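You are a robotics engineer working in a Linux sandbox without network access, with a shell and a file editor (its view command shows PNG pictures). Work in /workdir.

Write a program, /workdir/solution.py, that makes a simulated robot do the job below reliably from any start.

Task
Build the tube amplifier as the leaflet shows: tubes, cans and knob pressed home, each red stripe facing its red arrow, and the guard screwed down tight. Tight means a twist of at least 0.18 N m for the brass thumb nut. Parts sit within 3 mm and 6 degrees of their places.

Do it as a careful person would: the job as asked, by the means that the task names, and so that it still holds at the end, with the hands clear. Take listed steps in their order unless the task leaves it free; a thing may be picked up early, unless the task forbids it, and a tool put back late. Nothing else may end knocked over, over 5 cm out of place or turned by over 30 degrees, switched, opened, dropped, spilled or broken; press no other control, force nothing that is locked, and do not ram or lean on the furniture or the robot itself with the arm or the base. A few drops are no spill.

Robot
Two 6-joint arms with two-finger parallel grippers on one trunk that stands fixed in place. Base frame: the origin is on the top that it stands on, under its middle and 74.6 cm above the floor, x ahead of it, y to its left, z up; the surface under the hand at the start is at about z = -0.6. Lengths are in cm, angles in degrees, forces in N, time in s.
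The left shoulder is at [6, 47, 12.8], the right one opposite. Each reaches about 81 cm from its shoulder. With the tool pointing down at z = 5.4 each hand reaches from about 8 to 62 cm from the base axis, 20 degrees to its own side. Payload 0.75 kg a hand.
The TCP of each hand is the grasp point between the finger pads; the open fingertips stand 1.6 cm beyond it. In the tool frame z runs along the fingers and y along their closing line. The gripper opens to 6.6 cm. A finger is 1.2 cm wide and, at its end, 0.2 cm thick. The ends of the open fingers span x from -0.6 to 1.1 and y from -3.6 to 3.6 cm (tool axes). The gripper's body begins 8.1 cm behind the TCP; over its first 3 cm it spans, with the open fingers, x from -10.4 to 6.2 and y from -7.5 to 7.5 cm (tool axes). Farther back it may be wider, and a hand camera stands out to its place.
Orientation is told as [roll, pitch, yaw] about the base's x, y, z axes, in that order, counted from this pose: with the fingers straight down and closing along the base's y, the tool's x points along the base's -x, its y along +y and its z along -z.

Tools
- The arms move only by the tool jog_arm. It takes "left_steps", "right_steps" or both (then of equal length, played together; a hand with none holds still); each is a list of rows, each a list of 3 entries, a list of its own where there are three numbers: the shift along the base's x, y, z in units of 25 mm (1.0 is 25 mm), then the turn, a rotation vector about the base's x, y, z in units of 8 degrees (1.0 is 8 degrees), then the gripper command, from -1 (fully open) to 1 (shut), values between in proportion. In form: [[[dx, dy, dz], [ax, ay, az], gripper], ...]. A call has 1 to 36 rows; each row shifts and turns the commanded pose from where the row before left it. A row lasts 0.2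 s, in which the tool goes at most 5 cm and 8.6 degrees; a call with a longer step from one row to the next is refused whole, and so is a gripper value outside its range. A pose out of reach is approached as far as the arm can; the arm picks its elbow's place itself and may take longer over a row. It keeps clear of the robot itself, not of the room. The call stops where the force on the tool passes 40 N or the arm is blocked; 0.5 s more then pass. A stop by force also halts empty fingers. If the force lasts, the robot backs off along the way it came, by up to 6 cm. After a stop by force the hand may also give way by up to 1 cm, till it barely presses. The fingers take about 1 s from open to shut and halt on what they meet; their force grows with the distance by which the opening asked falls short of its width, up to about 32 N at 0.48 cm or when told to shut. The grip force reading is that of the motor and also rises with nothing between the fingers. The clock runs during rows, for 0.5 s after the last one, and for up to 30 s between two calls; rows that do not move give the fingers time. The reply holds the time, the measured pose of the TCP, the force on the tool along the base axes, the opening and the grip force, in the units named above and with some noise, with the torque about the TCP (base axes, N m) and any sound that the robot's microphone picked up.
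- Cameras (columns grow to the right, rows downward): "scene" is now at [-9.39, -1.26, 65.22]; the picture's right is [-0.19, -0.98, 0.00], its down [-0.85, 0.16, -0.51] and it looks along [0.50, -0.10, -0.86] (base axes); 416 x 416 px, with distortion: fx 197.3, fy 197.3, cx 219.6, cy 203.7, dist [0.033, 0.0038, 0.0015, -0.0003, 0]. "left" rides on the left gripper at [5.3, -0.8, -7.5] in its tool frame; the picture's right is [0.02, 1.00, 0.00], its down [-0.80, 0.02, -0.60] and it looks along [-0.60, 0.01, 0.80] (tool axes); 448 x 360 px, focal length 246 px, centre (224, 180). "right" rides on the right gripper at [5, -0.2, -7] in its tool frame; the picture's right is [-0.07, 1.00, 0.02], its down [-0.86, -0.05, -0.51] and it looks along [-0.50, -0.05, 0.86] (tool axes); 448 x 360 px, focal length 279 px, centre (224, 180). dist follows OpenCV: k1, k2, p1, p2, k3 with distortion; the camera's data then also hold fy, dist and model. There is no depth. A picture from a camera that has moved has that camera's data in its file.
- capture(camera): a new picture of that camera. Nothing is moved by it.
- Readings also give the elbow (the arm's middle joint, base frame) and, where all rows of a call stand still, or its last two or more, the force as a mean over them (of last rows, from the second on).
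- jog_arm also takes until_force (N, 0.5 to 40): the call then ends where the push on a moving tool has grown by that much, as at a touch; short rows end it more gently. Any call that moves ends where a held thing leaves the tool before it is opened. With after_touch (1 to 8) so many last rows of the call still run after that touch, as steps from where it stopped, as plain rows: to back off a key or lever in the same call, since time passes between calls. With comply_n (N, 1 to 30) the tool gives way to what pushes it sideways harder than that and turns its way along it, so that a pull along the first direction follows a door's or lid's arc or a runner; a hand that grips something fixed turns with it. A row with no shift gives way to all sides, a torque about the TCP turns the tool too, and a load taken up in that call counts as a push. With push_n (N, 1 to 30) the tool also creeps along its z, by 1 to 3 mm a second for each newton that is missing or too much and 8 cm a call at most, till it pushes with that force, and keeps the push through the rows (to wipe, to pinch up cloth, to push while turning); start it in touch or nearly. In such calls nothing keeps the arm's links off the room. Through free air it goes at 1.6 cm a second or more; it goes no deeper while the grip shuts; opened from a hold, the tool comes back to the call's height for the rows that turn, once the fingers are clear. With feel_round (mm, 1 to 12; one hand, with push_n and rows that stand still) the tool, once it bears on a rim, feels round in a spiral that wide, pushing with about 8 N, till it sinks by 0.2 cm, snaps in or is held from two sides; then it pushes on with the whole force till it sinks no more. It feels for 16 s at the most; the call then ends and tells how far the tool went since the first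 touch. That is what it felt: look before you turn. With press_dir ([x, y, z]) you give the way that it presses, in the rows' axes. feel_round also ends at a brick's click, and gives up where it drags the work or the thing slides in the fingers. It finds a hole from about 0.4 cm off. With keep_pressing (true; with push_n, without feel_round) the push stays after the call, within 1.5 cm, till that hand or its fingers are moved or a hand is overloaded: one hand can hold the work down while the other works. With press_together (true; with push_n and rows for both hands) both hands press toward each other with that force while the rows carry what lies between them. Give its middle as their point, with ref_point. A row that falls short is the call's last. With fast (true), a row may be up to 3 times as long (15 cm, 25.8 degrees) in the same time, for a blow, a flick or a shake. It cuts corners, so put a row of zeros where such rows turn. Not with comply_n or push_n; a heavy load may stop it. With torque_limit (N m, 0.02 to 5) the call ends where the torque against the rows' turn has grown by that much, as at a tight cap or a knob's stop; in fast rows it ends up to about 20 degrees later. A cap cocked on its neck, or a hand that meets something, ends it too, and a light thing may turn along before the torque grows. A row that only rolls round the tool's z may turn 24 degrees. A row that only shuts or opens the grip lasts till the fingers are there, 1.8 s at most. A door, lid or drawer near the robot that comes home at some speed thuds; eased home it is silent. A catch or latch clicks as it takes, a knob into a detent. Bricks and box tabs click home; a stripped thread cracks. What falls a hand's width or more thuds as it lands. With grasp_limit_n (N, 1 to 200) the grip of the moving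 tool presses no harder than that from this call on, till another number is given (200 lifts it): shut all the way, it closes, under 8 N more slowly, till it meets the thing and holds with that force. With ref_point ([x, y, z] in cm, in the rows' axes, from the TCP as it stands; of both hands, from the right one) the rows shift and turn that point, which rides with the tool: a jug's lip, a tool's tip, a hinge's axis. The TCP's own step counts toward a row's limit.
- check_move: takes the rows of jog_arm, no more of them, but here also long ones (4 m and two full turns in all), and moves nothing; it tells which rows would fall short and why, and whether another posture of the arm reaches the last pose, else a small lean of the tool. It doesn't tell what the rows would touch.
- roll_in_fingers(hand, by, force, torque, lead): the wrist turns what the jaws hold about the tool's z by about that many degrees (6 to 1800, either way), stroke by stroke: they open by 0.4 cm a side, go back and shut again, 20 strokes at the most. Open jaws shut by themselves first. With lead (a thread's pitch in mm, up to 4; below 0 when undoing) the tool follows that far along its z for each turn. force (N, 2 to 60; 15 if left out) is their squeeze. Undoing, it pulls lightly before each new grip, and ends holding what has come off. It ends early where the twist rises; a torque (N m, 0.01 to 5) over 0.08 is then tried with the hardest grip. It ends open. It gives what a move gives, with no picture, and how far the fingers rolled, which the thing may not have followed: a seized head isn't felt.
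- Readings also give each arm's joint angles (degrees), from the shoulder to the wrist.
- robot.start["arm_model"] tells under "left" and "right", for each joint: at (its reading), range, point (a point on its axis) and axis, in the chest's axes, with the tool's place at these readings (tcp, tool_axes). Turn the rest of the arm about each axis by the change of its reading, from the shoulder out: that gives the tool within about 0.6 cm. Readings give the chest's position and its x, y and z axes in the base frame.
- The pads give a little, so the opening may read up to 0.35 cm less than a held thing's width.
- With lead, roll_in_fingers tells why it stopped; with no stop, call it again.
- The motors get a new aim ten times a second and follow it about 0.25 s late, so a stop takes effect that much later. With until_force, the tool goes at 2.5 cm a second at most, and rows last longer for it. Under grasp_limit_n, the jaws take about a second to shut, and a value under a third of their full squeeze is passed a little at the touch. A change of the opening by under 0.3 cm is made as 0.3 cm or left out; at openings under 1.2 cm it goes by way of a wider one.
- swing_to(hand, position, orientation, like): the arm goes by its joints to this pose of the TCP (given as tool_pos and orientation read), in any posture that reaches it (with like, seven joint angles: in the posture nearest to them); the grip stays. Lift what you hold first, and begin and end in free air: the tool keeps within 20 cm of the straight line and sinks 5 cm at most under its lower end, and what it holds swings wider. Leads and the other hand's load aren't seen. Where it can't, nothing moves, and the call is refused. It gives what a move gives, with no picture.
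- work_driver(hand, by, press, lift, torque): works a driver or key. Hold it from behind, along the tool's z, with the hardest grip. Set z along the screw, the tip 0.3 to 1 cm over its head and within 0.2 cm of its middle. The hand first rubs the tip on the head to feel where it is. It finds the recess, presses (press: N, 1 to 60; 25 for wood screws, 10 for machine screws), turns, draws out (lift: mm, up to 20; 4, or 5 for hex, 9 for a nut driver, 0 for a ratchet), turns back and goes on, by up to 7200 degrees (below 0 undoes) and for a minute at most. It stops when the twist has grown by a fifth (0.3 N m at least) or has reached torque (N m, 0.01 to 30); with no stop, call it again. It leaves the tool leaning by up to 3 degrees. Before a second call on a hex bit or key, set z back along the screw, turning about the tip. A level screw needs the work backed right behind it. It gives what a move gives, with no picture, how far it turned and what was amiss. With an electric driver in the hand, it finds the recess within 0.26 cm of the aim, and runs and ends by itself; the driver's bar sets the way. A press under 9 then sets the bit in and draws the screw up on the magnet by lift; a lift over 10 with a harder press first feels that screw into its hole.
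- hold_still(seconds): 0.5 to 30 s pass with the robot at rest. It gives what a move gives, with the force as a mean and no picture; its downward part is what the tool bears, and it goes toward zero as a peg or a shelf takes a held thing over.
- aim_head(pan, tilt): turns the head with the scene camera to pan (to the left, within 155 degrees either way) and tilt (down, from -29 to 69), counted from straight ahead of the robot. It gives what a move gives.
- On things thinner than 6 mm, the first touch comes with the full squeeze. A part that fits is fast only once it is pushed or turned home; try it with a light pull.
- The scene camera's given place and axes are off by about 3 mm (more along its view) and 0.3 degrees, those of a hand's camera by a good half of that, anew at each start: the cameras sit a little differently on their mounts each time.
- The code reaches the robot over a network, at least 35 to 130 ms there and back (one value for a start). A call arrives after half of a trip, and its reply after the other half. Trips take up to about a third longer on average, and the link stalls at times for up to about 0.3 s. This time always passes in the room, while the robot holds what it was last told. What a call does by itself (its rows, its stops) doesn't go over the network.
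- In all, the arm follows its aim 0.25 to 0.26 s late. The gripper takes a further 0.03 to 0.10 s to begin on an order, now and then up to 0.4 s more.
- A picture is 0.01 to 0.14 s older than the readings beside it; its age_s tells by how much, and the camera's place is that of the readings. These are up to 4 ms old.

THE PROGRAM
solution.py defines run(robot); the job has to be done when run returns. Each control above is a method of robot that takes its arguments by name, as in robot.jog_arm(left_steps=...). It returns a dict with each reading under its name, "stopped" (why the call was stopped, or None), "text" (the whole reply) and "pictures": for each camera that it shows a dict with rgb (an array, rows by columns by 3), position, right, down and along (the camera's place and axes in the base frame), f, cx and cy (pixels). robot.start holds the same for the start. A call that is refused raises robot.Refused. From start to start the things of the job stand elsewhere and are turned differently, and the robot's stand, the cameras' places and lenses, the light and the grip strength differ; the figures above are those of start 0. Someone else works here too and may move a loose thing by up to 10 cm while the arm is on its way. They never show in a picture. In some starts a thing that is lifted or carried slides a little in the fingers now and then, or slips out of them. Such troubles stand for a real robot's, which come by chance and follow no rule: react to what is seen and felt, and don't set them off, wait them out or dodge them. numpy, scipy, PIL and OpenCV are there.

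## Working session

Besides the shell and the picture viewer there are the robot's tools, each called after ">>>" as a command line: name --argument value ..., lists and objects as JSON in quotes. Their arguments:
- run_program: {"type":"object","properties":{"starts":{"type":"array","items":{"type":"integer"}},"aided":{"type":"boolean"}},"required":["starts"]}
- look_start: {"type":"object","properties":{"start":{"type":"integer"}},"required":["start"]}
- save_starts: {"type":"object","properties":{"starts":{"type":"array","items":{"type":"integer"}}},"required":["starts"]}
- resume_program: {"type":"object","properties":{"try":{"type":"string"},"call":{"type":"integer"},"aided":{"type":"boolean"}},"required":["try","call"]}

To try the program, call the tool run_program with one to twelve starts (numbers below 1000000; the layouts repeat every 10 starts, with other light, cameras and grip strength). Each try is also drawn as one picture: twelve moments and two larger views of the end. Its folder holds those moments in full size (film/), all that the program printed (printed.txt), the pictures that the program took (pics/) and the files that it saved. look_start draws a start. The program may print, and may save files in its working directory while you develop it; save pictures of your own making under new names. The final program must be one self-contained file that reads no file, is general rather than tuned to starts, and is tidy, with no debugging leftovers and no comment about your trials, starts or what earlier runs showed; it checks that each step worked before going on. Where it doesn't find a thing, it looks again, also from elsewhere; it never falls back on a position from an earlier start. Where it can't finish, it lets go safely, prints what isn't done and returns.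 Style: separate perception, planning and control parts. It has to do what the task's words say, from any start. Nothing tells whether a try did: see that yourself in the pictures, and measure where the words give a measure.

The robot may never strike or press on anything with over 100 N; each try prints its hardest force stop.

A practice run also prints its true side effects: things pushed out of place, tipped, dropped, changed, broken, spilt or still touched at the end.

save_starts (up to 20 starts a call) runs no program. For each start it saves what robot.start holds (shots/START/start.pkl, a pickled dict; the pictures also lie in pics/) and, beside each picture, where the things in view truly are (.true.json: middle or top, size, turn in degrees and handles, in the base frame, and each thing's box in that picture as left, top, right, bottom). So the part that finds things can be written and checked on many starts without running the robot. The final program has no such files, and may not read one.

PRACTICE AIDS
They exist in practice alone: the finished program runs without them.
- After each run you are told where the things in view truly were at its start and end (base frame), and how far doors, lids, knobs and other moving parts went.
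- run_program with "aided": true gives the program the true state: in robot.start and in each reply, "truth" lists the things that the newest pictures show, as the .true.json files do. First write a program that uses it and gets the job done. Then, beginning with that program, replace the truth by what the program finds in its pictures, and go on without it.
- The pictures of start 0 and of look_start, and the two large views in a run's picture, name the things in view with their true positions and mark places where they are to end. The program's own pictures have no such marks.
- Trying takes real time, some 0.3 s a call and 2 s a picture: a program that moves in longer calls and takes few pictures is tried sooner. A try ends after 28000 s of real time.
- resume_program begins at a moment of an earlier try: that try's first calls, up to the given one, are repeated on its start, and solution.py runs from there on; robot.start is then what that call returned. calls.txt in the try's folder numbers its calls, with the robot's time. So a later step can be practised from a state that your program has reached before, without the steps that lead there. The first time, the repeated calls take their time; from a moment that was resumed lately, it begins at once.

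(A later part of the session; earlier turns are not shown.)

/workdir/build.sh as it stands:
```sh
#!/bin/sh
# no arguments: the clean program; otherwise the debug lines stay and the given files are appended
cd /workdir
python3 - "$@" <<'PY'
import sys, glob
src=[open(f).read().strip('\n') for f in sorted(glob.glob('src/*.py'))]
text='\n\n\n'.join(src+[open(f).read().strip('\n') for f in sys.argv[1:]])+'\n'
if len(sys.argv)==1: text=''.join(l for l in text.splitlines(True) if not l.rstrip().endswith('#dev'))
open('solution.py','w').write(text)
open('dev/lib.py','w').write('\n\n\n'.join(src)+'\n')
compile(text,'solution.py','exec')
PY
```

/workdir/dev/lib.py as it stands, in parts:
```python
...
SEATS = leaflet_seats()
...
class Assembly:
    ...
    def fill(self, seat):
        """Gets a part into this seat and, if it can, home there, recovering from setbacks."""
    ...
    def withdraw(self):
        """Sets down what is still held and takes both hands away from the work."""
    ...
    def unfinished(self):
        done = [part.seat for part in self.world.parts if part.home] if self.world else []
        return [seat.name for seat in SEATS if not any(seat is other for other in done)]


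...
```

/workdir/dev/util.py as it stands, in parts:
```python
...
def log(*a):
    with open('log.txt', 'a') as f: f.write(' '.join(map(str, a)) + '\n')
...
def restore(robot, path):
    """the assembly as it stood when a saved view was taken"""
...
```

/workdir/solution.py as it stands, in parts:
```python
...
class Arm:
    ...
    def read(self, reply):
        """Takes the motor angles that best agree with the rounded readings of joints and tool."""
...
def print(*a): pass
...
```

```bash
cd /workdir; cut -c1-200 runs/035_start85/log.txt
```

```text
/workdir/runs/033_start85/views/160.pkl
== thumb nut by V1 3 2142.8 0
    chassis [ 0.05  0.   -0.01  0.02 -0.    0.03] 0.91 85 C[40.9, -8.7] -86.0 W[41.2 -8.3  5.2] -85.8
  screw left 105.0 6 [53. 43. 32.  0. 99. 49.]
    nut [-0.04 -0.02 -0.  ] 0.11 38 [ 0.08 -0.02  0.47]
    nut [0.13 0.05 0.  ] 0.1 30 [0.24 0.06 0.48]
SETBACK 23 2 the fingers did not shut on the thumb nut by V1 ['secure', 'screw_down', 'screw_down', 'run_down', 'grip']
    chassis [ 0.07  0.   -0.02  0.02 -0.01  0.05] 0.87 85 C[40.9, -8.7] -86.0 W[41.2 -8.3  5.2] -85.8
  confirm 0.0 [-0.15  0.06 -0.25] 5
  search [(0.0, [35.4, -40.3, 0.2]), (0.95, [43.1, 7.1, 1.8])]
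  confirm 0.88 [ 0.11 -0.03 -0.05] 7
  pick 3.5 right 26@[0.2,0.2,1.5] 4.6 [ 35.54 -40.35   0.19]
  take: off [-0.04 -0.04 -0.    0.02 -0.06 -0.06] 1.0
  at [-0.09  0.04 -0.31  0.12 -0.4   0.25]
  shut 2.46 27.6
    hold 12 [ 0.04 -0.01  0.03  0.   -0.02 -0.  ] 0.24 0.36 1 err [-0.  -0.2 -0.   2.6] [ 0.  -0.2  0.   2.6]
  seating cost 2.5
    chassis [ 0.04  0.03 -0.    0.    0.   -0.01] 1.0 15 C[40.9, -8.7] -86.0 W[41.2 -8.3  5.2] -85.8
    hold 13 [-0.04 -0.    0.03  0.   -0.06 -0.  ] 0.55 0.75 1 err [-0.  -0.   0.1 -2.7] [-0.  -0.   0.2 -2.7]
  hover T[-0.6  0.1  2.1] t4 y-58
    dip 0:29/0 2:27/0 0:97/0 1:97/0 4:98/0 6:98/0  i -1 [-5. -6.  3.]
  rim [-0.65  0.17  0.93] T[-0.6  0.1  1.1] t2 y-58
  hover T[-0.  -0.1  1.7] t3 y-58
    dip 0:5/0 0:45/0 0:57/0 0:82/0 0:116/0  i 1 [-12. -12.  -6.]
  felt True [0.07 0.01 0.32] T[ 0.1 -0.1  0.5] t0 y-58
  pushed [ 0.07  0.01 -0.18] T[ 0.1 -0.1  0.5] t0 y-58
  released T[ 0.1 -0.1  0.5] t0 y-58
  screw left 105.0 6 [53. 43. 32.  0. 99. 49.]
    nut [ 0.07 -0.07 -0.  ] 0.39 38 [ 0.07 -0.07  0.5 ]
    nut [ 0.   -0.   -0.01] 0.32 34 [ 0.08 -0.07  0.49]
    turn 0.07 aside 0.1 [ 0.    0.02 -0.13] [ 0.    0.15 -0.1 ] [ 0.13 -0.02 -0.14] [ 0.1  0.4 -0.9  0.4  0.5] T[ 0.1 -0.1  0.5] t0 y-159
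    nut [0.07 0.04 0.  ] 0.57 30 [ 0.15 -0.03  0.48]
    turn 0.06 aside 0.16 [-0.03 -0.06  0.19] [-0.05  0.03  0.2 ] [ 0.26 -0.15  0.12] [ 0.2 -0.1 -0.   0.5  0.2] T[0.1 0.  0.4] t0 y89
    nut [-0.06  0.04 -0.  ] 0.5 30 [0.09 0.   0.45]
    turn 0.07 aside 0.16 [ 0.06 -0.06 -0.01] [ 0.02 -0.06 -0.18] [ 0.16 -0.24 -0.26] [ 0.   0.6 -1.3  0.6  0.9] T[0.1 0.  0.4] t0 y-10
    nut [ 0.05 -0.01  0.  ] 0.42 31 [ 0.14 -0.    0.42]
    turn -0.02 aside 0.08 [-0.    0.05  0.11] [-0.   -0.06  0.06] [ 0.28 -0.1  -0.02] [ 0.  -0.3  0.4  0.7  0.2] T[-0.  -0.1  0.4] t0 y-123
    nut [-0.08  0.08 -0.  ] 0.38 32 [0.06 0.07 0.39]
    turn 0.06 aside 0.08 [-0.03  0.01  0.13] [-0.05  0.02  0.14] [ 0.21 -0.2   0.18] [ 0.   0.4 -0.7  0.9  0.5] T[-0.  -0.1  0.3] t0 y135
    nut [-0.   -0.01 -0.  ] 0.47 30 [0.05 0.07 0.37]
    turn 0.12 aside 0.08 [-0.01  0.01 -0.2 ] [-0.03  0.01 -0.23] [ 0.2  -0.26 -0.08] [ 0.2  1.2 -2.1  0.6  1.4] T[-0.  -0.1  0.3] t0 y24
    nut [ 0.01 -0.01  0.  ] 0.48 27 [0.06 0.06 0.34]
    dip 0:0/0 0:1/0 5:1/0  i -3 [ 10. -12.  20.]
    turn -0.0 aside 0.07 [ 0.02  0.02 -0.  ] [-0.09  0.   -0.38] [ 0.18 -0.21 -0.57] [ 0.1  2.2 -4.5  0.7  3.3] T[-0.  -0.1  0.3] t0 y-82
    nut [0.   0.02 0.  ] 0.46 28 [0.06 0.08 0.32]
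    turn 0.05 aside 0.11 [ 0.06 -0.04 -0.2 ] [-0.01  0.01 -0.19] [ 0.18 -0.12 -0.28] [-0.1  0.4 -1.   0.9  0.8] T[-0.  -0.1  0.2] t0 y172
    nut [-0.01 -0.03  0.  ] 0.43 30 [0.05 0.05 0.29]
    turn 0.01 aside 0.08 [ 0.01  0.05 -0.06] [ 0.05  0.01 -0.06] [ 0.28 -0.04 -0.12] [ 0.   0.  -0.2  0.6  0.5] T[-0.   0.   0.2] t0 y66
    nut [-0.08  0.03  0.  ] 0.37 35 [-0.03  0.07  0.26]
    turn 0.02 aside 0.12 [-0.04 -0.01  0.01] [-0.07  0.05 -0.01] [ 0.24 -0.2  -0.02] [ 0.  -0.   0.   1.1  0. ] T[-0.   0.   0.2] t0 y-39
    nut [-0.02  0.03 -0.  ] 0.47 30 [-0.06  0.1   0.24]
    turn 0.04 aside 0.14 [ 0.02 -0.03  0.02] [ 0.  0. -0.] [ 0.27 -0.09 -0.07] [ 0.1  0.3 -0.8  0.5  0.9] T[-0.1 -0.1  0.2] t0 y-146
    nut [-0.11  0.07 -0.  ] 0.31 29 [-0.17  0.17  0.21]
    turn 0.04 aside 0.12 [-0.   -0.02 -0.09] [ 0.03 -0.05 -0.09] [ 0.35 -0.05 -0.18] [-0.1 -0.6  0.9  0.9 -0.1] T[-0.2  0.   0.1] t0 y110
    nut [-0.16  0.09 -0.  ] 0.38 32 [-0.33  0.26  0.18]
    turn 0.06 aside 0.17 [ 0.03 -0.06 -0.11] [-0.09  0.01 -0.07] [ 0.22 -0.18 -0.18] [ 0.2  0.2 -0.7  0.5  0.7] T[-0.2  0.   0.1] t0 y-3
    nut [-0.03  0.06 -0.  ] 0.45 29 [-0.36  0.32  0.16]
    turn 0.07 aside 0.1 [0.04 0.04 0.13] [ 0.1  -0.07  0.12] [ 0.17 -0.08 -0.03] [-0.1  0.3 -0.8  0.4  0.8] T[-0.2 -0.1  0.1] t0 y-108
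    nut [-0.02  0.    0.  ] 0.38 34 [-0.38  0.33  0.13]
    turn 0.06 aside 0.06 [ 0.03  0.05 -0.23] [ 0.08  0.   -0.27] [ 0.16 -0.04 -0.28] [-0.1  0.4 -0.8  0.5  0.7] T[-0.1 -0.1 -0. ] t0 y141
    nut [-0.    0.01 -0.  ] 0.42 33 [-0.38  0.33  0.1 ]
    turn 0.07 aside 0.11 [ 0.08 -0.02 -0.15] [ 0.05  0.05 -0.18] [ 0.17 -0.06 -0.09] [ 0.   1.  -1.8  0.4  1.4] T[-0.2 -0.1 -0. ] t0 y34
    nut [ 0.02 -0.01 -0.  ] 0.41 34 [-0.36  0.33  0.08]
    turn 0.07 aside 0.13 [ 0.01 -0.01 -0.03] [-0.02  0.01  0.01] [ 0.28 -0.14 -0.06] [ 0.2  0.5 -1.1  0.4  1.1] T[-0.2 -0.1 -0. ] t0 y-69
    nut [-0.07  0.03 -0.  ] 0.43 30 [-0.43  0.36  0.05]
    turn 0.11 aside 0.13 [ 0.04 -0.01 -0.01] [-0.06 -0.01  0.  ] [ 0.21 -0.19 -0.08] [ 0.2  0.3 -0.7  0.5  0.7] T[-0.2 -0.1 -0.1] t0 y-179
    nut [-0.02  0.   -0.  ] 0.34 29 [-0.45  0.36  0.03]
   # 341 jog_arm 2785.6 stopped in row 5 (left hand): the torque grew by the amount asked; the commanded pose is now the measured one
    turn 0.0 aside 0.12 [-0.03  0.   -0.03] [-0.08  0.   -0.05] [-0.09 -0.06 -0.15] [ 0.  -0.2  0.2 -0.  -0.3] T[-0.2  0.  -0.1] t0 y174
    nut [ 0.01  0.01 -0.  ] 0.42 33 [-0.44  0.37  0.  ]
      tw 10/22 13/18 17/15 15/17 13/18 8/16 8/10 11/21 13/20 15/25 27/29 24/26 22/26 26/36
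    turn 0.26 aside 0.16 [-0.04 -0.05  0.01] [-0.07  0.01  0.  ] [-0.11 -0.09 -0.02] [ 0.1 -0.1  0.2 -0.3 -0.5] T[-0.2  0.  -0.1] t0 y171
    nut [ 0.01 -0.01 -0.  ] 0.53 34 [-0.43  0.36 -0.  ]
      tw 11/21 17/25 19/25 17/21 17/17 8/13 15/11 15/12 6/7 15/15 22/22 20/28 20/28 21/34 23/38
    turn 0.23 aside 0.12 [-0.02  0.02  0.14] [ 0.02 -0.03  0.14] [-0.01 -0.08  0.05] [ 0.   0.1 -0.3 -0.   0.1] T[-0.2  0.  -0.1] t0 y170
  screwed True T[-0.2  0.  -0.1] t0 y170
    chassis [-0.29 -0.19  0.01  0.   -0.02  0.16] 0.48 71 C[40.6, -8.3] -85.0 W[41.2 -8.3  5.2] -85.8
  chassis again (array([-0.46, -0.23, -0.05, -0.  , -0.  ,  1.04]), np.float64(0.73), 626) C[40.6, -8.3] -85.0 W[41.2 -8.3  5.2] -85.8
  confirm 0.6 [-0.21 -0.43  0.32] 1
  misfit [0.48 0.32 0.79] T[-0.   0.1 -0.1] t0 y170
END 415 2897.6 ['thumb nut by V4']
rss 286 cpu 17
```

```bash
cd /workdir && tail -2 runs/035_start85/calls.txt; ls runs/035_start85/views | tail -1; K=$(ls runs/035_start85/views | tail -1); cat > dev/e21.py <<E
@guarded
def run(robot):
    A = restore(robot, '/workdir/runs/035_start85/views/$K'); W = A.world
    A.fill(SEATS[-1]); A.withdraw()
    log('END', robot.n, robot.clock, A.unfinished())
E
./build.sh dev/util.py dev/e21.py
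```

```text
1661 2892.9 s check_move
1662 2897.6 s jog_arm
041.pkl
```

>>> resume_program --try "035_start85" --call 1662 --aided true

```text
start 85: the program ran to its end; ended at 3554 s after 370 calls; force stops 0; side effects: none; picture: runs/036_start85/film.png
truly, at the start (base frame, cm): amplifier chassis middle [40.8, -8.7, 8.7], turned -86.0 degrees; guard pillar middle [46.5, -27.9, 5.4], turned -93.0 degrees; guard pillar middle [45.2, -37.8, 5.4], turned -92.0 degrees; tube guard middle [26.3, -33.8, 1.9], turned 90.0 degrees; large vacuum tube middle [43.8, 29.1, 1.8], turned -81.0 degrees; large vacuum tube middle [48.2, 13.2, 1.8], turned 85.0 degrees; small vacuum tube middle [19.0, 6.4, 0.8], turned -86.0 degrees; small vacuum tube middle [17.0, -9.4, 0.3], turned -76.0 degrees; capacitor can middle [42.9, 21.7, 1.5], turned 48.0 degrees; capacitor can middle [24.9, -9.3, 1.5], turned -101.0 degrees; brass thumb nut middle [17.9, -15.1, 0.1], turned -152.0 degrees; brass thumb nut middle [35.1, -40.6, 1.1], turned 2.0 degrees; volume knob middle [18.3, 3.1, 0.2], turned -13.0 degrees; amplifier project board middle [37.5, -7.8, 0.8], turned -90.0 degrees; duster middle [31.1, -63.7, 0.8], its own corners [[25.3, -61.6, 0.5], [25.9, -69.7, -0.7], [39.2, -57.2, -0.7], [34.0, -49.9, -0.5]], 32% lying open; amplifier leaflet middle [66.5, 11.6, 13.3], turned -89.0 degrees
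truly, at the end (base frame, cm): amplifier chassis middle [39.8, -8.9, 8.7], turned -89.0 degrees; guard pillar middle [39.4, -19.6, 10.4], turned -91.0 degrees; guard pillar middle [39.2, 1.9, 10.4], turned 165.0 degrees; tube guard middle [39.3, -8.8, 15.8], turned 90.0 degrees; large vacuum tube middle [39.3, -6.1, 9.7], turned -89.0 degrees; large vacuum tube middle [39.3, -11.7, 9.7], turned -89.0 degrees; small vacuum tube middle [39.4, -16.0, 8.5], turned 17.0 degrees; small vacuum tube middle [39.2, -1.7, 8.5], turned -1.0 degrees; capacitor can middle [45.1, -17.2, 8.2], turned 169.0 degrees; brass thumb nut middle [39.5, -19.6, 16.8], turned -55.0 degrees; brass thumb nut middle [39.2, 1.8, 16.8], turned 80.0 degrees; volume knob middle [33.8, -9.0, 6.4], turned -43.0 degrees; purple band t-shirt middle [32.6, 51.8, 3.6], its own corners (two of the hem, then the upper outer ends) [[19.6, 51.9, -0.3], [33.4, 54.2, -0.6], [22.3, 39.6, -0.6], [24.8, 58.3, -0.6]], the middle of its top edge [45.5, 48.8, -0.2], 13% lying open; duster middle [31.1, -63.7, 0.8], its own corners [[25.3, -61.6, 0.5], [25.9, -69.7, -0.7], [39.2, -57.2, -0.7], [34.0, -49.9, -0.5]], 32% lying open
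```

```bash
cd /workdir; grep -v "^    turn\|^    nut" runs/036_start85/log.txt | cut -c1-200
```

```text
== thumb nut by V4 2 2897.6 0
    chassis [ 0.06 -0.04 -0.01  0.02 -0.02  0.24] 0.92 88 C[40.6, -8.3] -85.0 W[40.9 -7.9  5.2] -84.8
  confirm 1.04 [-0.13 -0.24  0.56] 1
  pick 3.3 left 163@[-0.0,-0.2,0.1] 4.6 [42.94  6.83  2.34]
  take: off [-0.06  0.08 -0.02 -0.02 -0.01  0.08] 1.16
  at [ 0.08 -0.   -0.08  0.27  0.07  0.27]
  shut 2.5 27.7
  seating cost inf
  pass 3.7 0@[0.0,-0.0,1.4] [27.37  1.85 18.59]
    hold 4 [-0. -0. -0. -0. -0.  0.] 0.12 0.18 1 err [ 0.3 -0.6 -0.3 -1.2] [ 0.3 -0.6 -0.3 -1.2]
  take: off [-0.1   0.1  -0.04 -0.03  0.    0.08] 0.01
  at [-0.06  0.01 -0.04  0.24 -0.02 -0.19]
  shut 2.42 27.6
    hold 6 [ 0.  0.  0.  0.  0. -0.] 0.0 0.0 1 err [ 0.6 -0.   0.5 -1.5] [ 0.6 -0.   0.5 -1.5]
  seating cost 0.5
    chassis [ 0.05 -0.02 -0.05  0.02  0.    0.17] 0.96 54 C[40.6, -8.3] -85.0 W[40.9 -7.9  5.2] -84.8
    hold 7 [-0.67  0.02 -0.33  0.11  6.37 -0.01] 0.0 0.42 1 err [ 0.6 -0.1  0.5 -2.7] [-0.1 -0.1  0.2  3.1]
  hover T[-0.6  0.3  2.1] t6 y167
    dip 0:10/0 0:46/0 0:69/0 0:103/0 2:103/0 6:104/0 7:104/0  i 3 [-6. -4.  6.]
  rim [-0.36  0.43  0.88] T[-0.5  0.4  1.1] t5 y167
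  hover T[-0.3 -0.1  1.7] t5 y167
    dip 0:23/0 0:43/0 1:61/0 4:61/0 7:60/0  i 1 [-4. -4.  6.]
  felt False [-0.18 -0.03  0.88] T[-0.4 -0.1  1.1] t4 y167
  hover T[-0.2 -0.1  1.7] t5 y167
    dip 0:18/0 1:36/0 0:75/0 1:87/0 1:113/0  i 0 [-5. -4.  1.]
  felt True [0.18 0.09 0.31] T[0.  0.  0.5] t0 y166
  pushed [ 0.18  0.09 -0.19] T[0.  0.  0.5] t0 y166
  released T[0.  0.  0.5] t0 y166
  screw right 270.0 0 [  39.   19.   73.    0.   88. -132.]
   # 197 jog_arm 3328.6 stopped in row 16 (right hand): the torque grew by the amount asked; the commanded pose is now the measured one
      tw 14/22 20/32 23/30 26/33 26/35
      tw 15/20 24/26 25/30 29/32
  screwed True T[-0.8  0.  -0.1] t0 y34
    chassis [ 0.09  0.03 -0.03 -0.01 -0.    0.06] 0.17 81 C[39.8, -8.9] -89.0 W[40.9 -7.9  5.2] -84.8
  chassis again (array([ 0.57, -0.84, -0.06, -0.  , -0.  , -4.48]), np.float64(0.71), 567) C[39.8, -8.9] -89.0 W[40.9 -7.9  5.2] -84.8
  confirm 0.49 [-0.29 -1.03 -0.33] 5
SETBACK 243 21 the thumb nut by V4 is not in its seat ['secure', 'screw_down', 'rests_well']
    chassis [-0.03  0.07 -0.   -0.    0.    0.01] 0.19 79 C[39.8, -8.9] -89.0 W[40.1 -8.5  5.2] -89.3
  chassis again (array([ 0.13, -0.51,  0.19, -0.  , -0.  ,  3.03]), np.float64(0.2), 628) C[39.8, -8.9] -89.0 W[40.1 -8.5  5.2] -89.3
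  chassis again (array([1.03, 1.01, 0.11, 0.  , 0.  , 5.03]), np.float64(0.26), 597) C[39.8, -8.9] -89.0 W[38.6 -9.5  5.2] -90.0
SETBACK 268 21 the chassis was not found again ['check_chassis', 'find_chassis_again']
    chassis [ 0.   -0.04 -0.01  0.    0.    0.02] 0.1 69 C[39.8, -8.9] -89.0 W[40.1 -8.5  5.2] -89.3
  chassis again (array([ 1.  ,  0.12, -0.11, -0.  ,  0.  ,  1.28]), np.float64(0.26), 607) C[39.8, -8.9] -89.0 W[40.1 -8.5  5.2] -89.3
  chassis again (array([0.99, 0.92, 0.18, 0.  , 0.  , 4.91]), np.float64(0.28), 598) C[39.8, -8.9] -89.0 W[38.6 -9.5  5.2] -90.0
SETBACK 293 21 the chassis was not found again ['check_chassis', 'find_chassis_again']
    chassis [-0.04 -0.01 -0.    0.   -0.    0.02] 0.09 70 C[39.8, -8.9] -89.0 W[40.1 -8.5  5.2] -89.3
  chassis again (array([ 0.79, -0.45, -0.17,  0.  , -0.  ,  6.24]), np.float64(0.23), 638) C[39.8, -8.9] -89.0 W[40.1 -8.5  5.2] -89.3
  chassis again (array([0.99, 0.91, 0.22, 0.  , 0.  , 4.86]), np.float64(0.28), 600) C[39.8, -8.9] -89.0 W[38.6 -9.5  5.2] -90.0
SETBACK 318 21 the chassis was not found again ['check_chassis', 'find_chassis_again']
    chassis [-0.12  0.02  0.   -0.    0.    0.01] 0.1 68 C[39.8, -8.9] -89.0 W[40.1 -8.5  5.2] -89.3
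  chassis again (array([ 1.  ,  0.16, -0.16,  0.  ,  0.  ,  1.18]), np.float64(0.22), 619) C[39.8, -8.9] -89.0 W[40.1 -8.5  5.2] -89.3
  chassis again (array([1.01, 0.92, 0.1 , 0.  , 0.  , 4.86]), np.float64(0.27), 597) C[39.8, -8.9] -89.0 W[38.6 -9.5  5.2] -90.0
SETBACK 343 21 the chassis was not found again ['check_chassis', 'find_chassis_again']
    chassis [-0.1  -0.03  0.    0.   -0.   -0.02] 0.07 73 C[39.8, -8.9] -89.0 W[40.1 -8.5  5.2] -89.3
  chassis again (array([ 1.01, -0.47, -0.09,  0.  , -0.  ,  6.24]), np.float64(0.2), 635) C[39.8, -8.9] -89.0 W[40.1 -8.5  5.2] -89.3
  chassis again (array([1.16, 1.  , 0.09, 0.  , 0.  , 4.92]), np.float64(0.23), 597) C[39.8, -8.9] -89.0 W[38.6 -9.5  5.2] -90.0
SETBACK 368 21 the chassis was not found again ['check_chassis', 'find_chassis_again']
END 370 3554.0 ['thumb nut by V4']
rss 300 cpu 30
```

```bash
cd /workdir && cat src/35_calibration.py src/00_head.py src/22_robot.py src/50_routes.py; sed -n 110,190p src/30_vision.py
```

```text
# ======================================================================================
# Perception: calibration of arms and hand cameras on the board and the chassis
# ======================================================================================

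# seen: a shape at nominal size in the camera's frame; place: the number of the place at which it stood
Sighting = namedtuple("Sighting", "hand motors seen information place")


class Calibration:
    """Finds joint offsets, camera mounts, the tilt of the arms' feet, the kit's scale and its poses together."""

    # how far an arm may be off: joint offsets, then shift and turn of its foot and of its camera
    ARM_SPREAD = np.r_[[0.7, 0.7, 0.7, 3, 3, 3], [0.15, 0.15, 0.15, 0.35, 0.35, 0.01], [0.2] * 6]
    ENCODER_NOISE = 0.035

    def __init__(self, arms, world):
        self.arms, self.world = arms, world
        self.first_scale = world.scale
        self.shapes, self.guesses = [BOARD, CHASSIS], [world.board, world.chassis]
        self.sightings = []
        self.state = np.zeros(2 * len(self.ARM_SPREAD) + 2 + 3 * len(self.guesses))

    def adopt(self, state):
        """Sets the arms and the world to this state; returns the poses of all places in it."""
        for arm, values in zip(self.arms.values(), state[:36].reshape(2, -1)):
            arm.kinematics.offset, foot, mount = np.split(self.ARM_SPREAD * values, 3)
            arm.kinematics.foot = shift_by(arm.kinematics.shoulder) @ twist(foot)
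            arm.mount = arm.given_mount @ twist(mount)
        self.world.scale = self.first_scale * (1 + 0.04 * state[36])
        x, y, yaw = state[38:].reshape(-1, 3).T
        poses = np.array(self.guesses) @ shift(2 * x, 2 * y) @ turn("z", 4 * yaw)
        heights = np.array([CHASSIS.HEIGHT * (shape is CHASSIS) for shape in self.shapes])
        poses[:, 2, 3] = self.guesses[0][2, 3] + state[37] + self.world.scale * heights
        self.world.board = poses[self.place_of(BOARD)]
        self.world.move_chassis(poses[self.place_of(CHASSIS)])
        return poses

    def place_of(self, shape):
        return max(place for place, other in enumerate(self.shapes) if other is shape)

    def add_place(self, shape, pose):
        """Notes that the board or the chassis may have been moved, and is now at about this pose."""
        self.shapes.append(shape)
        self.guesses.append(pose)
        self.state = np.r_[self.state, 0, 0, 0]
        self.adopt(self.state)

    def add(self, arm, motors, view, shape, fit):
        seen = inverse(view.pose) @ fit.pose
        seen[:3, 3] /= self.world.scale
        wobble = arm.kinematics.jacobian(motors, origin(fit.pose)) * self.ENCODER_NOISE
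        back = fit.pose[:3, :3].T
        wobble = np.vstack([back @ np.radians(wobble[:3]), back @ wobble[3:]])
        covariance = (np.linalg.inv(fit.information + 1e-3 * np.eye(6)) + wobble @ wobble.T
                      + np.diag(np.square([0.01, 0.01, 0.02, 0.05, 0.05, 0.02])))
        self.sightings.append(Sighting(arm.hand, motors, seen, np.linalg.inv(covariance), self.place_of(shape)))

    def solve(self):
        roots = np.array([np.linalg.cholesky(s.information).T for s in self.sightings])
        motors = np.array([s.motors for s in self.sightings])
        hands = np.array([s.hand for s in self.sightings])

        def residuals(state):
            poses = self.adopt(state)
            seen = np.array([s.seen for s in self.sightings])
            seen[:, :3, 3] *= self.world.scale
            for hand, arm in self.arms.items():
                own = hands == hand
                seen[own] = arm.camera(motors[own] + arm.kinematics.offset) @ seen[own]
            errors = untwist(inverse(poses[[s.place for s in self.sightings]]) @ seen)
            return np.concatenate([(roots @ errors[..., None]).ravel(), state])

        self.state = least_squares(residuals, self.state, loss="soft_l1", f_scale=2.5, max_nfev=10).x
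        self.misfit = residuals(self.state)[:-len(self.state)].reshape(-1, 6)
"""Builds the tube amplifier: cans, large tubes, small tubes, knob, pillars, guard, thumb nuts.

Lengths are in cm, angles in degrees, forces in N. A pose is a 4 x 4 matrix.
"""
import itertools
from collections import namedtuple
from dataclasses import dataclass, field
from functools import lru_cache

import cv2
import numpy as np
from scipy.optimize import least_squares
from scipy.sparse.csgraph import dijkstra
from scipy.spatial.distance import cdist
from scipy.spatial.transform import Rotation


class Setback(Exception):
    """A step did not work out. `part` is one that may no longer be where it was thought to be."""

    def __init__(self, reason, part=None):
        super().__init__(reason)
        self.part = part
# ======================================================================================
# Models: the robot
# ======================================================================================

FULL_OPENING = 6.6
PARKED = np.array([0.0, -25.0, 95.0, 0.0, 100.0, 0.0])
# cross-sections of a finger in the tool frame: z, least and greatest x, thickness
FINGER = np.array([[1.6, -0.2, 1.0, 0.25], [0.0, -0.8, 1.4, 0.8], [-2.0, -1.6, 2.0, 1.65],
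                   [-4.6, -2.7, 2.8, 2.6], [-7.5, -2.0, 2.0, 2.6]])
FINGER_MIDDLE = 0.3
# balls (x, y, z, radius) that cover a link with some room to spare
PALM_BALLS = np.array([[x, y, -10.0, 2.4] for x in (-1.1, 1.1) for y in (-6.3, -3.8, -1.3, 1.3, 3.8, 6.3)]
                      + [[5.0, -0.4, -8.2, 2.0], [-4.5, 0, -11.5, 2.6], [-8.2, -1.1, -11.2, 3.2],
                         [-8.2, 1.1, -11.2, 3.2], [0, 0, -13.0, 4.6], [0, 0, -17.0, 4.6], [0, 0, -20.0, 4.6]])
PALM = box([-10.4, -7.5, -14], [6.5, 7.5, -7])
FOREARM_BALLS = np.array([[0, 0, z, 4.6] for z in np.arange(0.0, 27.0, 4.3)])


def finger_corners(opening, side):
    return np.array([[x, side * (opening / 2 + y), z]
                     for z, low, high, thickness in FINGER[:4] for x in (low, high) for y in (0, thickness)])


def finger_balls(opening):
    balls = []
    for z in (1.42, 1.0, 0.45, -0.25, -1.2, -2.4, -4.2, -6.2):
        low, high, thickness = (np.interp(-z, -FINGER[:, 0], FINGER[:, k]) for k in (1, 2, 3))
        radius = thickness / 2
        balls += [[x, side * (opening / 2 + radius), z, radius * 1.1] for side in (-1, 1)
                  for x in np.linspace(low + radius * 0.8, high - radius * 0.8, 3)]
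    return np.array(balls)


def hand_balls(opening):
    return np.concatenate([finger_balls(opening), PALM_BALLS])


def arm_solids(kinematics, q):
    """A roomy hull of an arm, for the other one to keep clear of."""
    _, upper, fore, _, wrist, tool = kinematics.links(q)
    hand = [box([-4, -7.5, -7], [4, 7.5, 3]), PALM.grown(1.0)]
    return [beam(origin(upper), origin(fore), 7), beam(origin(fore), origin(wrist), 5.5),
            beam(origin(wrist), apply(tool, -12 * Z), 5.5)] + [solid.moved(tool) for solid in hand]


# the head's post and the turrets of the arms
STAND = [post(-2, 0, 7, -2, 5), post(-3, 0, 7, 5, 80)] + [
    solid for y in (-47, 47) for solid in (post(6, y, 9.0, -2, 2.2), post(6, y, 7.5, 0, 17))]
# the room round the turrets that the robot does not let a hand enter, to about a centimetre
KEPT_CLEAR = [post(6, y, 11.0, -2, 8.1) for y in (-47, 47)]
# ======================================================================================
# Planning: free ways and viewpoints for an arm
# ======================================================================================

JOINT_EFFORT = np.array([1.2, 1.2, 1.0, 0.6, 0.7, 0.45]) / 100


def effort(change):
    return norm(change * JOINT_EFFORT)


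class Space:
    """The room that an arm has, with its fingers at some opening and perhaps a load in them."""

    def __init__(self, kinematics, solids, opening, load=None):
        self.kinematics, self.solids = kinematics, solids
        self.hand = hand_balls(opening) if load is None else np.concatenate([hand_balls(opening), load])

    def gaps(self, q, enough=3.0):
        links = self.kinematics.links(q)
        balls = np.concatenate([carry(links[5], self.hand), carry(links[2], FOREARM_BALLS)], -2)
        return clearance(balls, self.solids, enough)

    def detours(self, start, goal, count, rng):
        """Postures to go by: above either end, and scattered about the direct way."""
        ends = self.kinematics.tool(np.array([start, goal]))
        raised = [shift(z=height) @ ends @ shift(z=-back) for height, back in ((5, 0), (12, 0), (0, 6), (6, 10))]
        between = start + rng.uniform(0, 1, (count, 1)).round(1) * (goal - start)
        scatter = (rng.normal(0, 1, (count, 6)) * [15, 10, 15, 20, 20, 15] - [0, 25, 0, 0, 0, 0])
        q = np.concatenate([self.kinematics.joints(np.concatenate(raised)),
                            between + scatter * rng.uniform(0.2, 1 + count / 200, (count, 1))])
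        return q[self.kinematics.slack(q) > 0]

    def route(self, start, goal):
        """Joint waypoints from start to goal that keep as wide a margin as can be, or None. Near the
        ends, where the gap may be smaller, the way has to lead out into the open."""
        ends = origin(self.kinematics.tool(np.array([start, goal])))
        end_gaps = self.gaps(np.array([start, goal]))

        def free(q, margin):
            away = norm(origin(self.kinematics.tool(q))[:, None] - ends)
            return self.gaps(q) >= np.minimum((end_gaps - 0.25 + 0.1 * margin * away).min(1), margin)

        rng = np.random.default_rng(0)
        for count, margin in ((40, 1.6), (150, 1.6), (300, 0.9), (400, 0.5)):
            nodes = self.detours(start, goal, count, rng)
            nodes = np.concatenate([[start, goal], nodes[free(nodes, margin)]])
            lengths = effort(nodes[:, None] - nodes) + 0.08
            checked = set()
            for _ in range(3 * count):
                before = dijkstra(lengths, indices=1, return_predecessors=True)[1]
                if before[0] < 0:
                    break
                way = [0]
                while way[-1] != 1:
                    way.append(before[way[-1]])
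                for a, b in set(zip(way, way[1:])) - checked:
                    if not free(np.linspace(nodes[a], nodes[b], int(60 * lengths[a, b])), margin).all():
                        lengths[a, b] = lengths[b, a] = np.inf
                        break
                    checked.add((a, b))
                else:
                    return nodes[way[1:]]
        return None

    def viewpoints(self, mount, target, distances, slants, squint=12):
        """Postures in which the hand's camera sees the target past the fingers, and the ways from the
        target to the camera. Slants are counted from straight above, the squint from the fingers' direction."""
        azimuth, slant, distance, roll = grid(np.arange(0, 360, 20), slants, distances, np.arange(0, 360, 30))
        gazes = (shift_by(target) @ turn("z", azimuth) @ turn("y", 180 - slant) @ shift(z=-distance)
                 @ turn("z", roll))
        q = self.kinematics.joints(gazes @ turn("y", squint) @ shift_by(-origin(mount)))
        usable = (self.kinematics.slack(q) > 4) & (q[:, 2] > 30)
        for solid in self.solids:
            if solid.distance(target) > 0.2:
                usable &= ~solid.hides(origin(gazes), target)
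        usable[usable] = self.gaps(q[usable]) > 2.0
        return q[usable], origin(gazes[usable]) - target

def nearest_edges(view, pixels, normals, colour, reach):
    """Offsets along the normals to the picture's edges, and the strengths of those edges."""
    steps = np.arange(-reach - 1, reach + 1.01, 0.5)
    profiles = sample(view.image, pixels[:, None] + steps[:, None] * normals[:, None])
    strength = edge_strength(profiles[:, 2:] - profiles[:, :-2], colour[:, None])
    before, here, after = strength[:, :-2], strength[:, 1:-1], strength[:, 2:]
    steps = steps[2:-2]
    peaks = np.where((here >= before) & (here > after), np.maximum(here, 0), 0)
    best = np.arange(len(pixels)), np.argmax(np.sqrt(peaks) * np.exp(-0.7 * (steps / reach) ** 2), 1)
    bend = np.minimum(before[best] - 2 * here[best] + after[best], -1e-6)
    return steps[best[1]] + 0.25 * np.clip((before[best] - after[best]) / bend, -1, 1), peaks[best]


def edge_scores(view, edges, poses, blur):
    """For each pose, the summed agreement of the edges with the picture smoothed by `blur` pixels.
    Agreement on one side of the shape alone does not count."""
    scores = np.zeros(len(poses))
    for first in range(0, len(poses) if len(edges.points) else 0, 1000):
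        pixels, normals = view.normals(poses[first:first + 1000], edges)
        right, down = (sample(slope, pixels) for slope in view.slopes(blur))
        across = right * normals[..., :1] + down * normals[..., 1:]
        along = down * normals[..., :1] - right * normals[..., 1:]
        agreement = np.tanh((edge_strength(across, edges.colour) - np.abs(edge_strength(along, edges.colour))) / 6)
        lopsided = ((agreement - agreement.mean(1, keepdims=True))[..., None] * normals).sum(1)
        scores[first:first + 1000] = agreement.sum(1) - norm(lopsided)
    return scores


# information: inverse covariance of the pose's twist from the pictures alone;
# support: the share of the expected edges that were found; count: how many were expected
Fit = namedtuple("Fit", "pose information support count")


def fit_shape(shape, scale, guess, views, spread, reaches=(6, 4, 3, 2), screens=(), start=None, pivot=np.eye(4)):
    """The pose near the guess at which the shape's edges lie on those of the pictures.

    `spread` is how far the guess may be off, along and about the axes of `pivot`, a pose in the shape.
    """
    pose = guess if start is None else start
    prior = np.diag(1.0 / np.square(spread))
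    for reach in reaches:
        rows, offsets, found = [], [], []
        for view in views:
            edges = visible_edges(shape, scale, pose, view, screens)
            pixels, normals = view.normals(pose, edges)
            offset, strength = nearest_edges(view, pixels, normals, edges.colour, reach)
            nudged = view.pixels(apply(pose @ pivot @ twist(1e-3 * np.eye(6)) @ inverse(pivot), edges.points))
            rows.append(dot(nudged - pixels, normals).T / 1e-3)
            offsets.append(offset)
            found.append(strength > 2.5)
        rows, offsets, found = map(np.concatenate, (rows, offsets, found))
        drift, step = untwist(inverse(guess @ pivot) @ pose @ pivot), np.zeros(6)
        for tolerance in reach * np.array([1.0, 0.6, 0.4, 0.25, 0.2]):
            weights = found / (1 + ((offsets - rows @ step) / tolerance) ** 2) / (2.5 * tolerance) ** 2
            information = rows.T @ (rows * weights[:, None])
            step = np.linalg.solve(information + prior, rows.T @ (weights * offsets) - prior @ drift)
        pose = pose @ pivot @ twist(step) @ inverse(pivot)
    agreeing = found & (np.abs(offsets - rows @ step) < 0.8)
    return Fit(pose, information, agreeing.sum() / max(len(agreeing), 1), len(agreeing))


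def colour_gains(view, scale, chassis):
    """The gains that make the transformer grey and give the top plate its usual brightness."""
    grey, plate = (np.median(sample(view.rgb, view.pixels(apply(chassis, scale * spots[:, :3]))), 0) + 1
                   for spots in (CHASSIS.GREY_SPOTS, CHASSIS.PATCHES[:24]))
    balance = np.clip(grey.mean() / grey * [1, 1.015, 0.98], 0.85, 1.15)
    return balance * 190 / np.mean(plate * balance)


def find_chassis_near(view, scale, guess):
    """Fits the chassis in a view whose camera may be turned by several degrees."""
    edges = visible_edges(CHASSIS, scale, guess, view)
    nod, pan, roll = grid(np.arange(-8, 8.1, 1.0), np.arange(-8, 8.1, 1.0), np.arange(-6, 6.1, 3.0))
    poses = view.pose @ turn("x", nod) @ turn("y", pan) @ turn("z", roll) @ inverse(view.pose) @ guess
    best = poses[np.argmax(edge_scores(view, choose(edges, slice(None, None, 2)), poses, 2.0))]
    return fit_shape(CHASSIS, scale, best, [view], [2, 2, 2, 4, 4, 4], (10, 7, 5, 3, 2, 2))
```

```bash
cd /workdir && cat > dev/lint.py <<'E'
import ast,re,collections
src=open('/workdir/solution.py').read(); t=ast.parse(src)
loads=collections.Counter(); 
for n in ast.walk(t):
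    if isinstance(n,ast.Name) and isinstance(n.ctx,ast.Load): loads[n.id]+=1
    if isinstance(n,ast.Attribute) and isinstance(n.ctx,ast.Load): loads[n.attr]+=1
for n in ast.walk(t):
    if isinstance(n,(ast.FunctionDef,ast.ClassDef)) and not loads[n.name] and not n.name.startswith('__'): print('unused def',n.name,n.lineno)
    if isinstance(n,ast.Attribute) and isinstance(n.ctx,ast.Store) and not loads[n.attr]: print('unused attr',n.attr,n.lineno)
    if isinstance(n,ast.Name) and isinstance(n.ctx,ast.Store) and not loads[n.id] and n.id!='_': print('unused name',n.id,n.lineno)
    if isinstance(n,(ast.Import,ast.ImportFrom)):
        for a in n.names:
            if not loads[a.asname or a.name]: print('unused import',a.name)
    if isinstance(n,ast.FunctionDef):
        ld={m.id for m in ast.walk(n) if isinstance(m,ast.Name) and isinstance(m.ctx,ast.Load)}|{m.target.id for m in ast.walk(n) if isinstance(m,ast.AugAssign) and isinstance(m.target,ast.Name)}
        st={m.id for m in ast.walk(n) if isinstance(m,ast.Name) and isinstance(m.ctx,ast.Store)}|{a.arg for a in n.args.args}
        if st-ld-{'_','self'}: print('unused local',n.name,n.lineno,st-ld-{'_','self'})
import builtins
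defined={n.id for n in ast.walk(t) if isinstance(n,ast.Name) and isinstance(n.ctx,ast.Store)}|{n.name for n in ast.walk(t) if isinstance(n,(ast.FunctionDef,ast.ClassDef,ast.ExceptHandler))}|{n.arg for n in ast.walk(t) if isinstance(n,ast.arg)}|{a.asname or a.name for n in ast.walk(t) if isinstance(n,(ast.Import,ast.ImportFrom)) for a in n.names}|set(dir(builtins))
for n in ast.walk(t):
    if isinstance(n,ast.Name) and n.id not in defined: print('UNDEFINED',n.id,n.lineno)
L=src.split('\n'); print(len(L),'lines; over 120:',sum(len(l)>120 for l in L),'max',max(map(len,L)))
print('triple blanks',[i for i in range(len(L)-2) if not(L[i] or L[i+1] or L[i+2])])
E
./build.sh && python3 dev/lint.py; grep -n "\.misfit\b" solution.py | cut -c1-140; grep -n "\.rays(" solution.py; awk 'length>120{print FILENAME":"FNR": "$0}' src/*.py | grep -v "#dev$"
```

```text
unused name RED_PAINT 433
unused local skin 643 {'eye'}
unused def on_level 882
3040 lines; over 120: 12 max 126
triple blanks []
778:        aside, above, lean = self.misfit(part, seat)
1417:        self.misfit = residuals(self.state)[:-len(self.state)].reshape(-1, 6)
2793:        misfit = self.world.misfit(part, part.seat)
883:        rays = self.rays(np.asarray(pixels, float))
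src/24_kit.py:267: PILLAR = Spindle("pillar", [(0, 0, None), (0, 0.4, BAKELITE), (0, 0.72, STEEL), (10.4, 0.72, CHROME), (10.4, 0.4, STEEL),
src/25_seats.py:15:             *seat_pair(("V2", "V3"), LARGE_TUBE, c.LARGE_X, c.ROW, c.SOCKET_SEAT, LARGE_TUBE.pins.length, 0.45, "press"),
src/25_seats.py:16:             *seat_pair(("V1", "V4"), SMALL_TUBE, c.SMALL_X, c.ROW, c.SOCKET_SEAT, SMALL_TUBE.pins.length, 0.45, "press"),
src/25_seats.py:40:         return super().screens() + [solid.moved(seat.pose).grown(-0.2) for seat in self.seats for solid in seat.kind.solids()]
src/32_finding.py:38:     return fit_shape(shape, scale, poses[np.argmax(scores)], views, [2, 2, 0.3, 0.01, 0.01, 3], (12, 9, 6, 4, 3), screens)
src/32_finding.py:328:         plain = [part.kind for part in distinct_parts(world, [s for s in sights if s.likeness > 1.8 * s.kind.doubt], wanted)]
src/52_grasps.py:132:             costs = {arm: grips.seating + self.seating_costs(arm, part, seat, grips.poses, *margins) for arm in self.arms}
src/52_grasps.py:174:         costs = grips.seating[style] + self.seating_costs(arm, part, seat, grips.symmetries @ arm.grip, *self.LEAST_MARGINS)
src/52_grasps.py:193:                      + (angle_between(axis_of(stations[0]), -Z) / 18) ** 2 + 0.4 * (stations[0][:, :3, 1] @ outward) ** 2)
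src/70_lookout.py:208:         fit = fit_shape(CHASSIS, world.scale, world.chassis, [view], [0.2, 0.2, 0.08, 0.15, 0.15, 0.3], (10, 7, 5, 3, 2),
src/80_handling.py:74:             unlike = [norm(untwist(inverse(miss) @ part.pose @ pick.grip) / [2, 2, 2, 20, 20, 20]) for miss in self.misses]
src/85_fitting.py:34:         arm.settle(arm.above(mouth @ arm.grip, hover), apply(inverse(arm.grip), self.world.scale * part.kind.leads().mean(0)))
```

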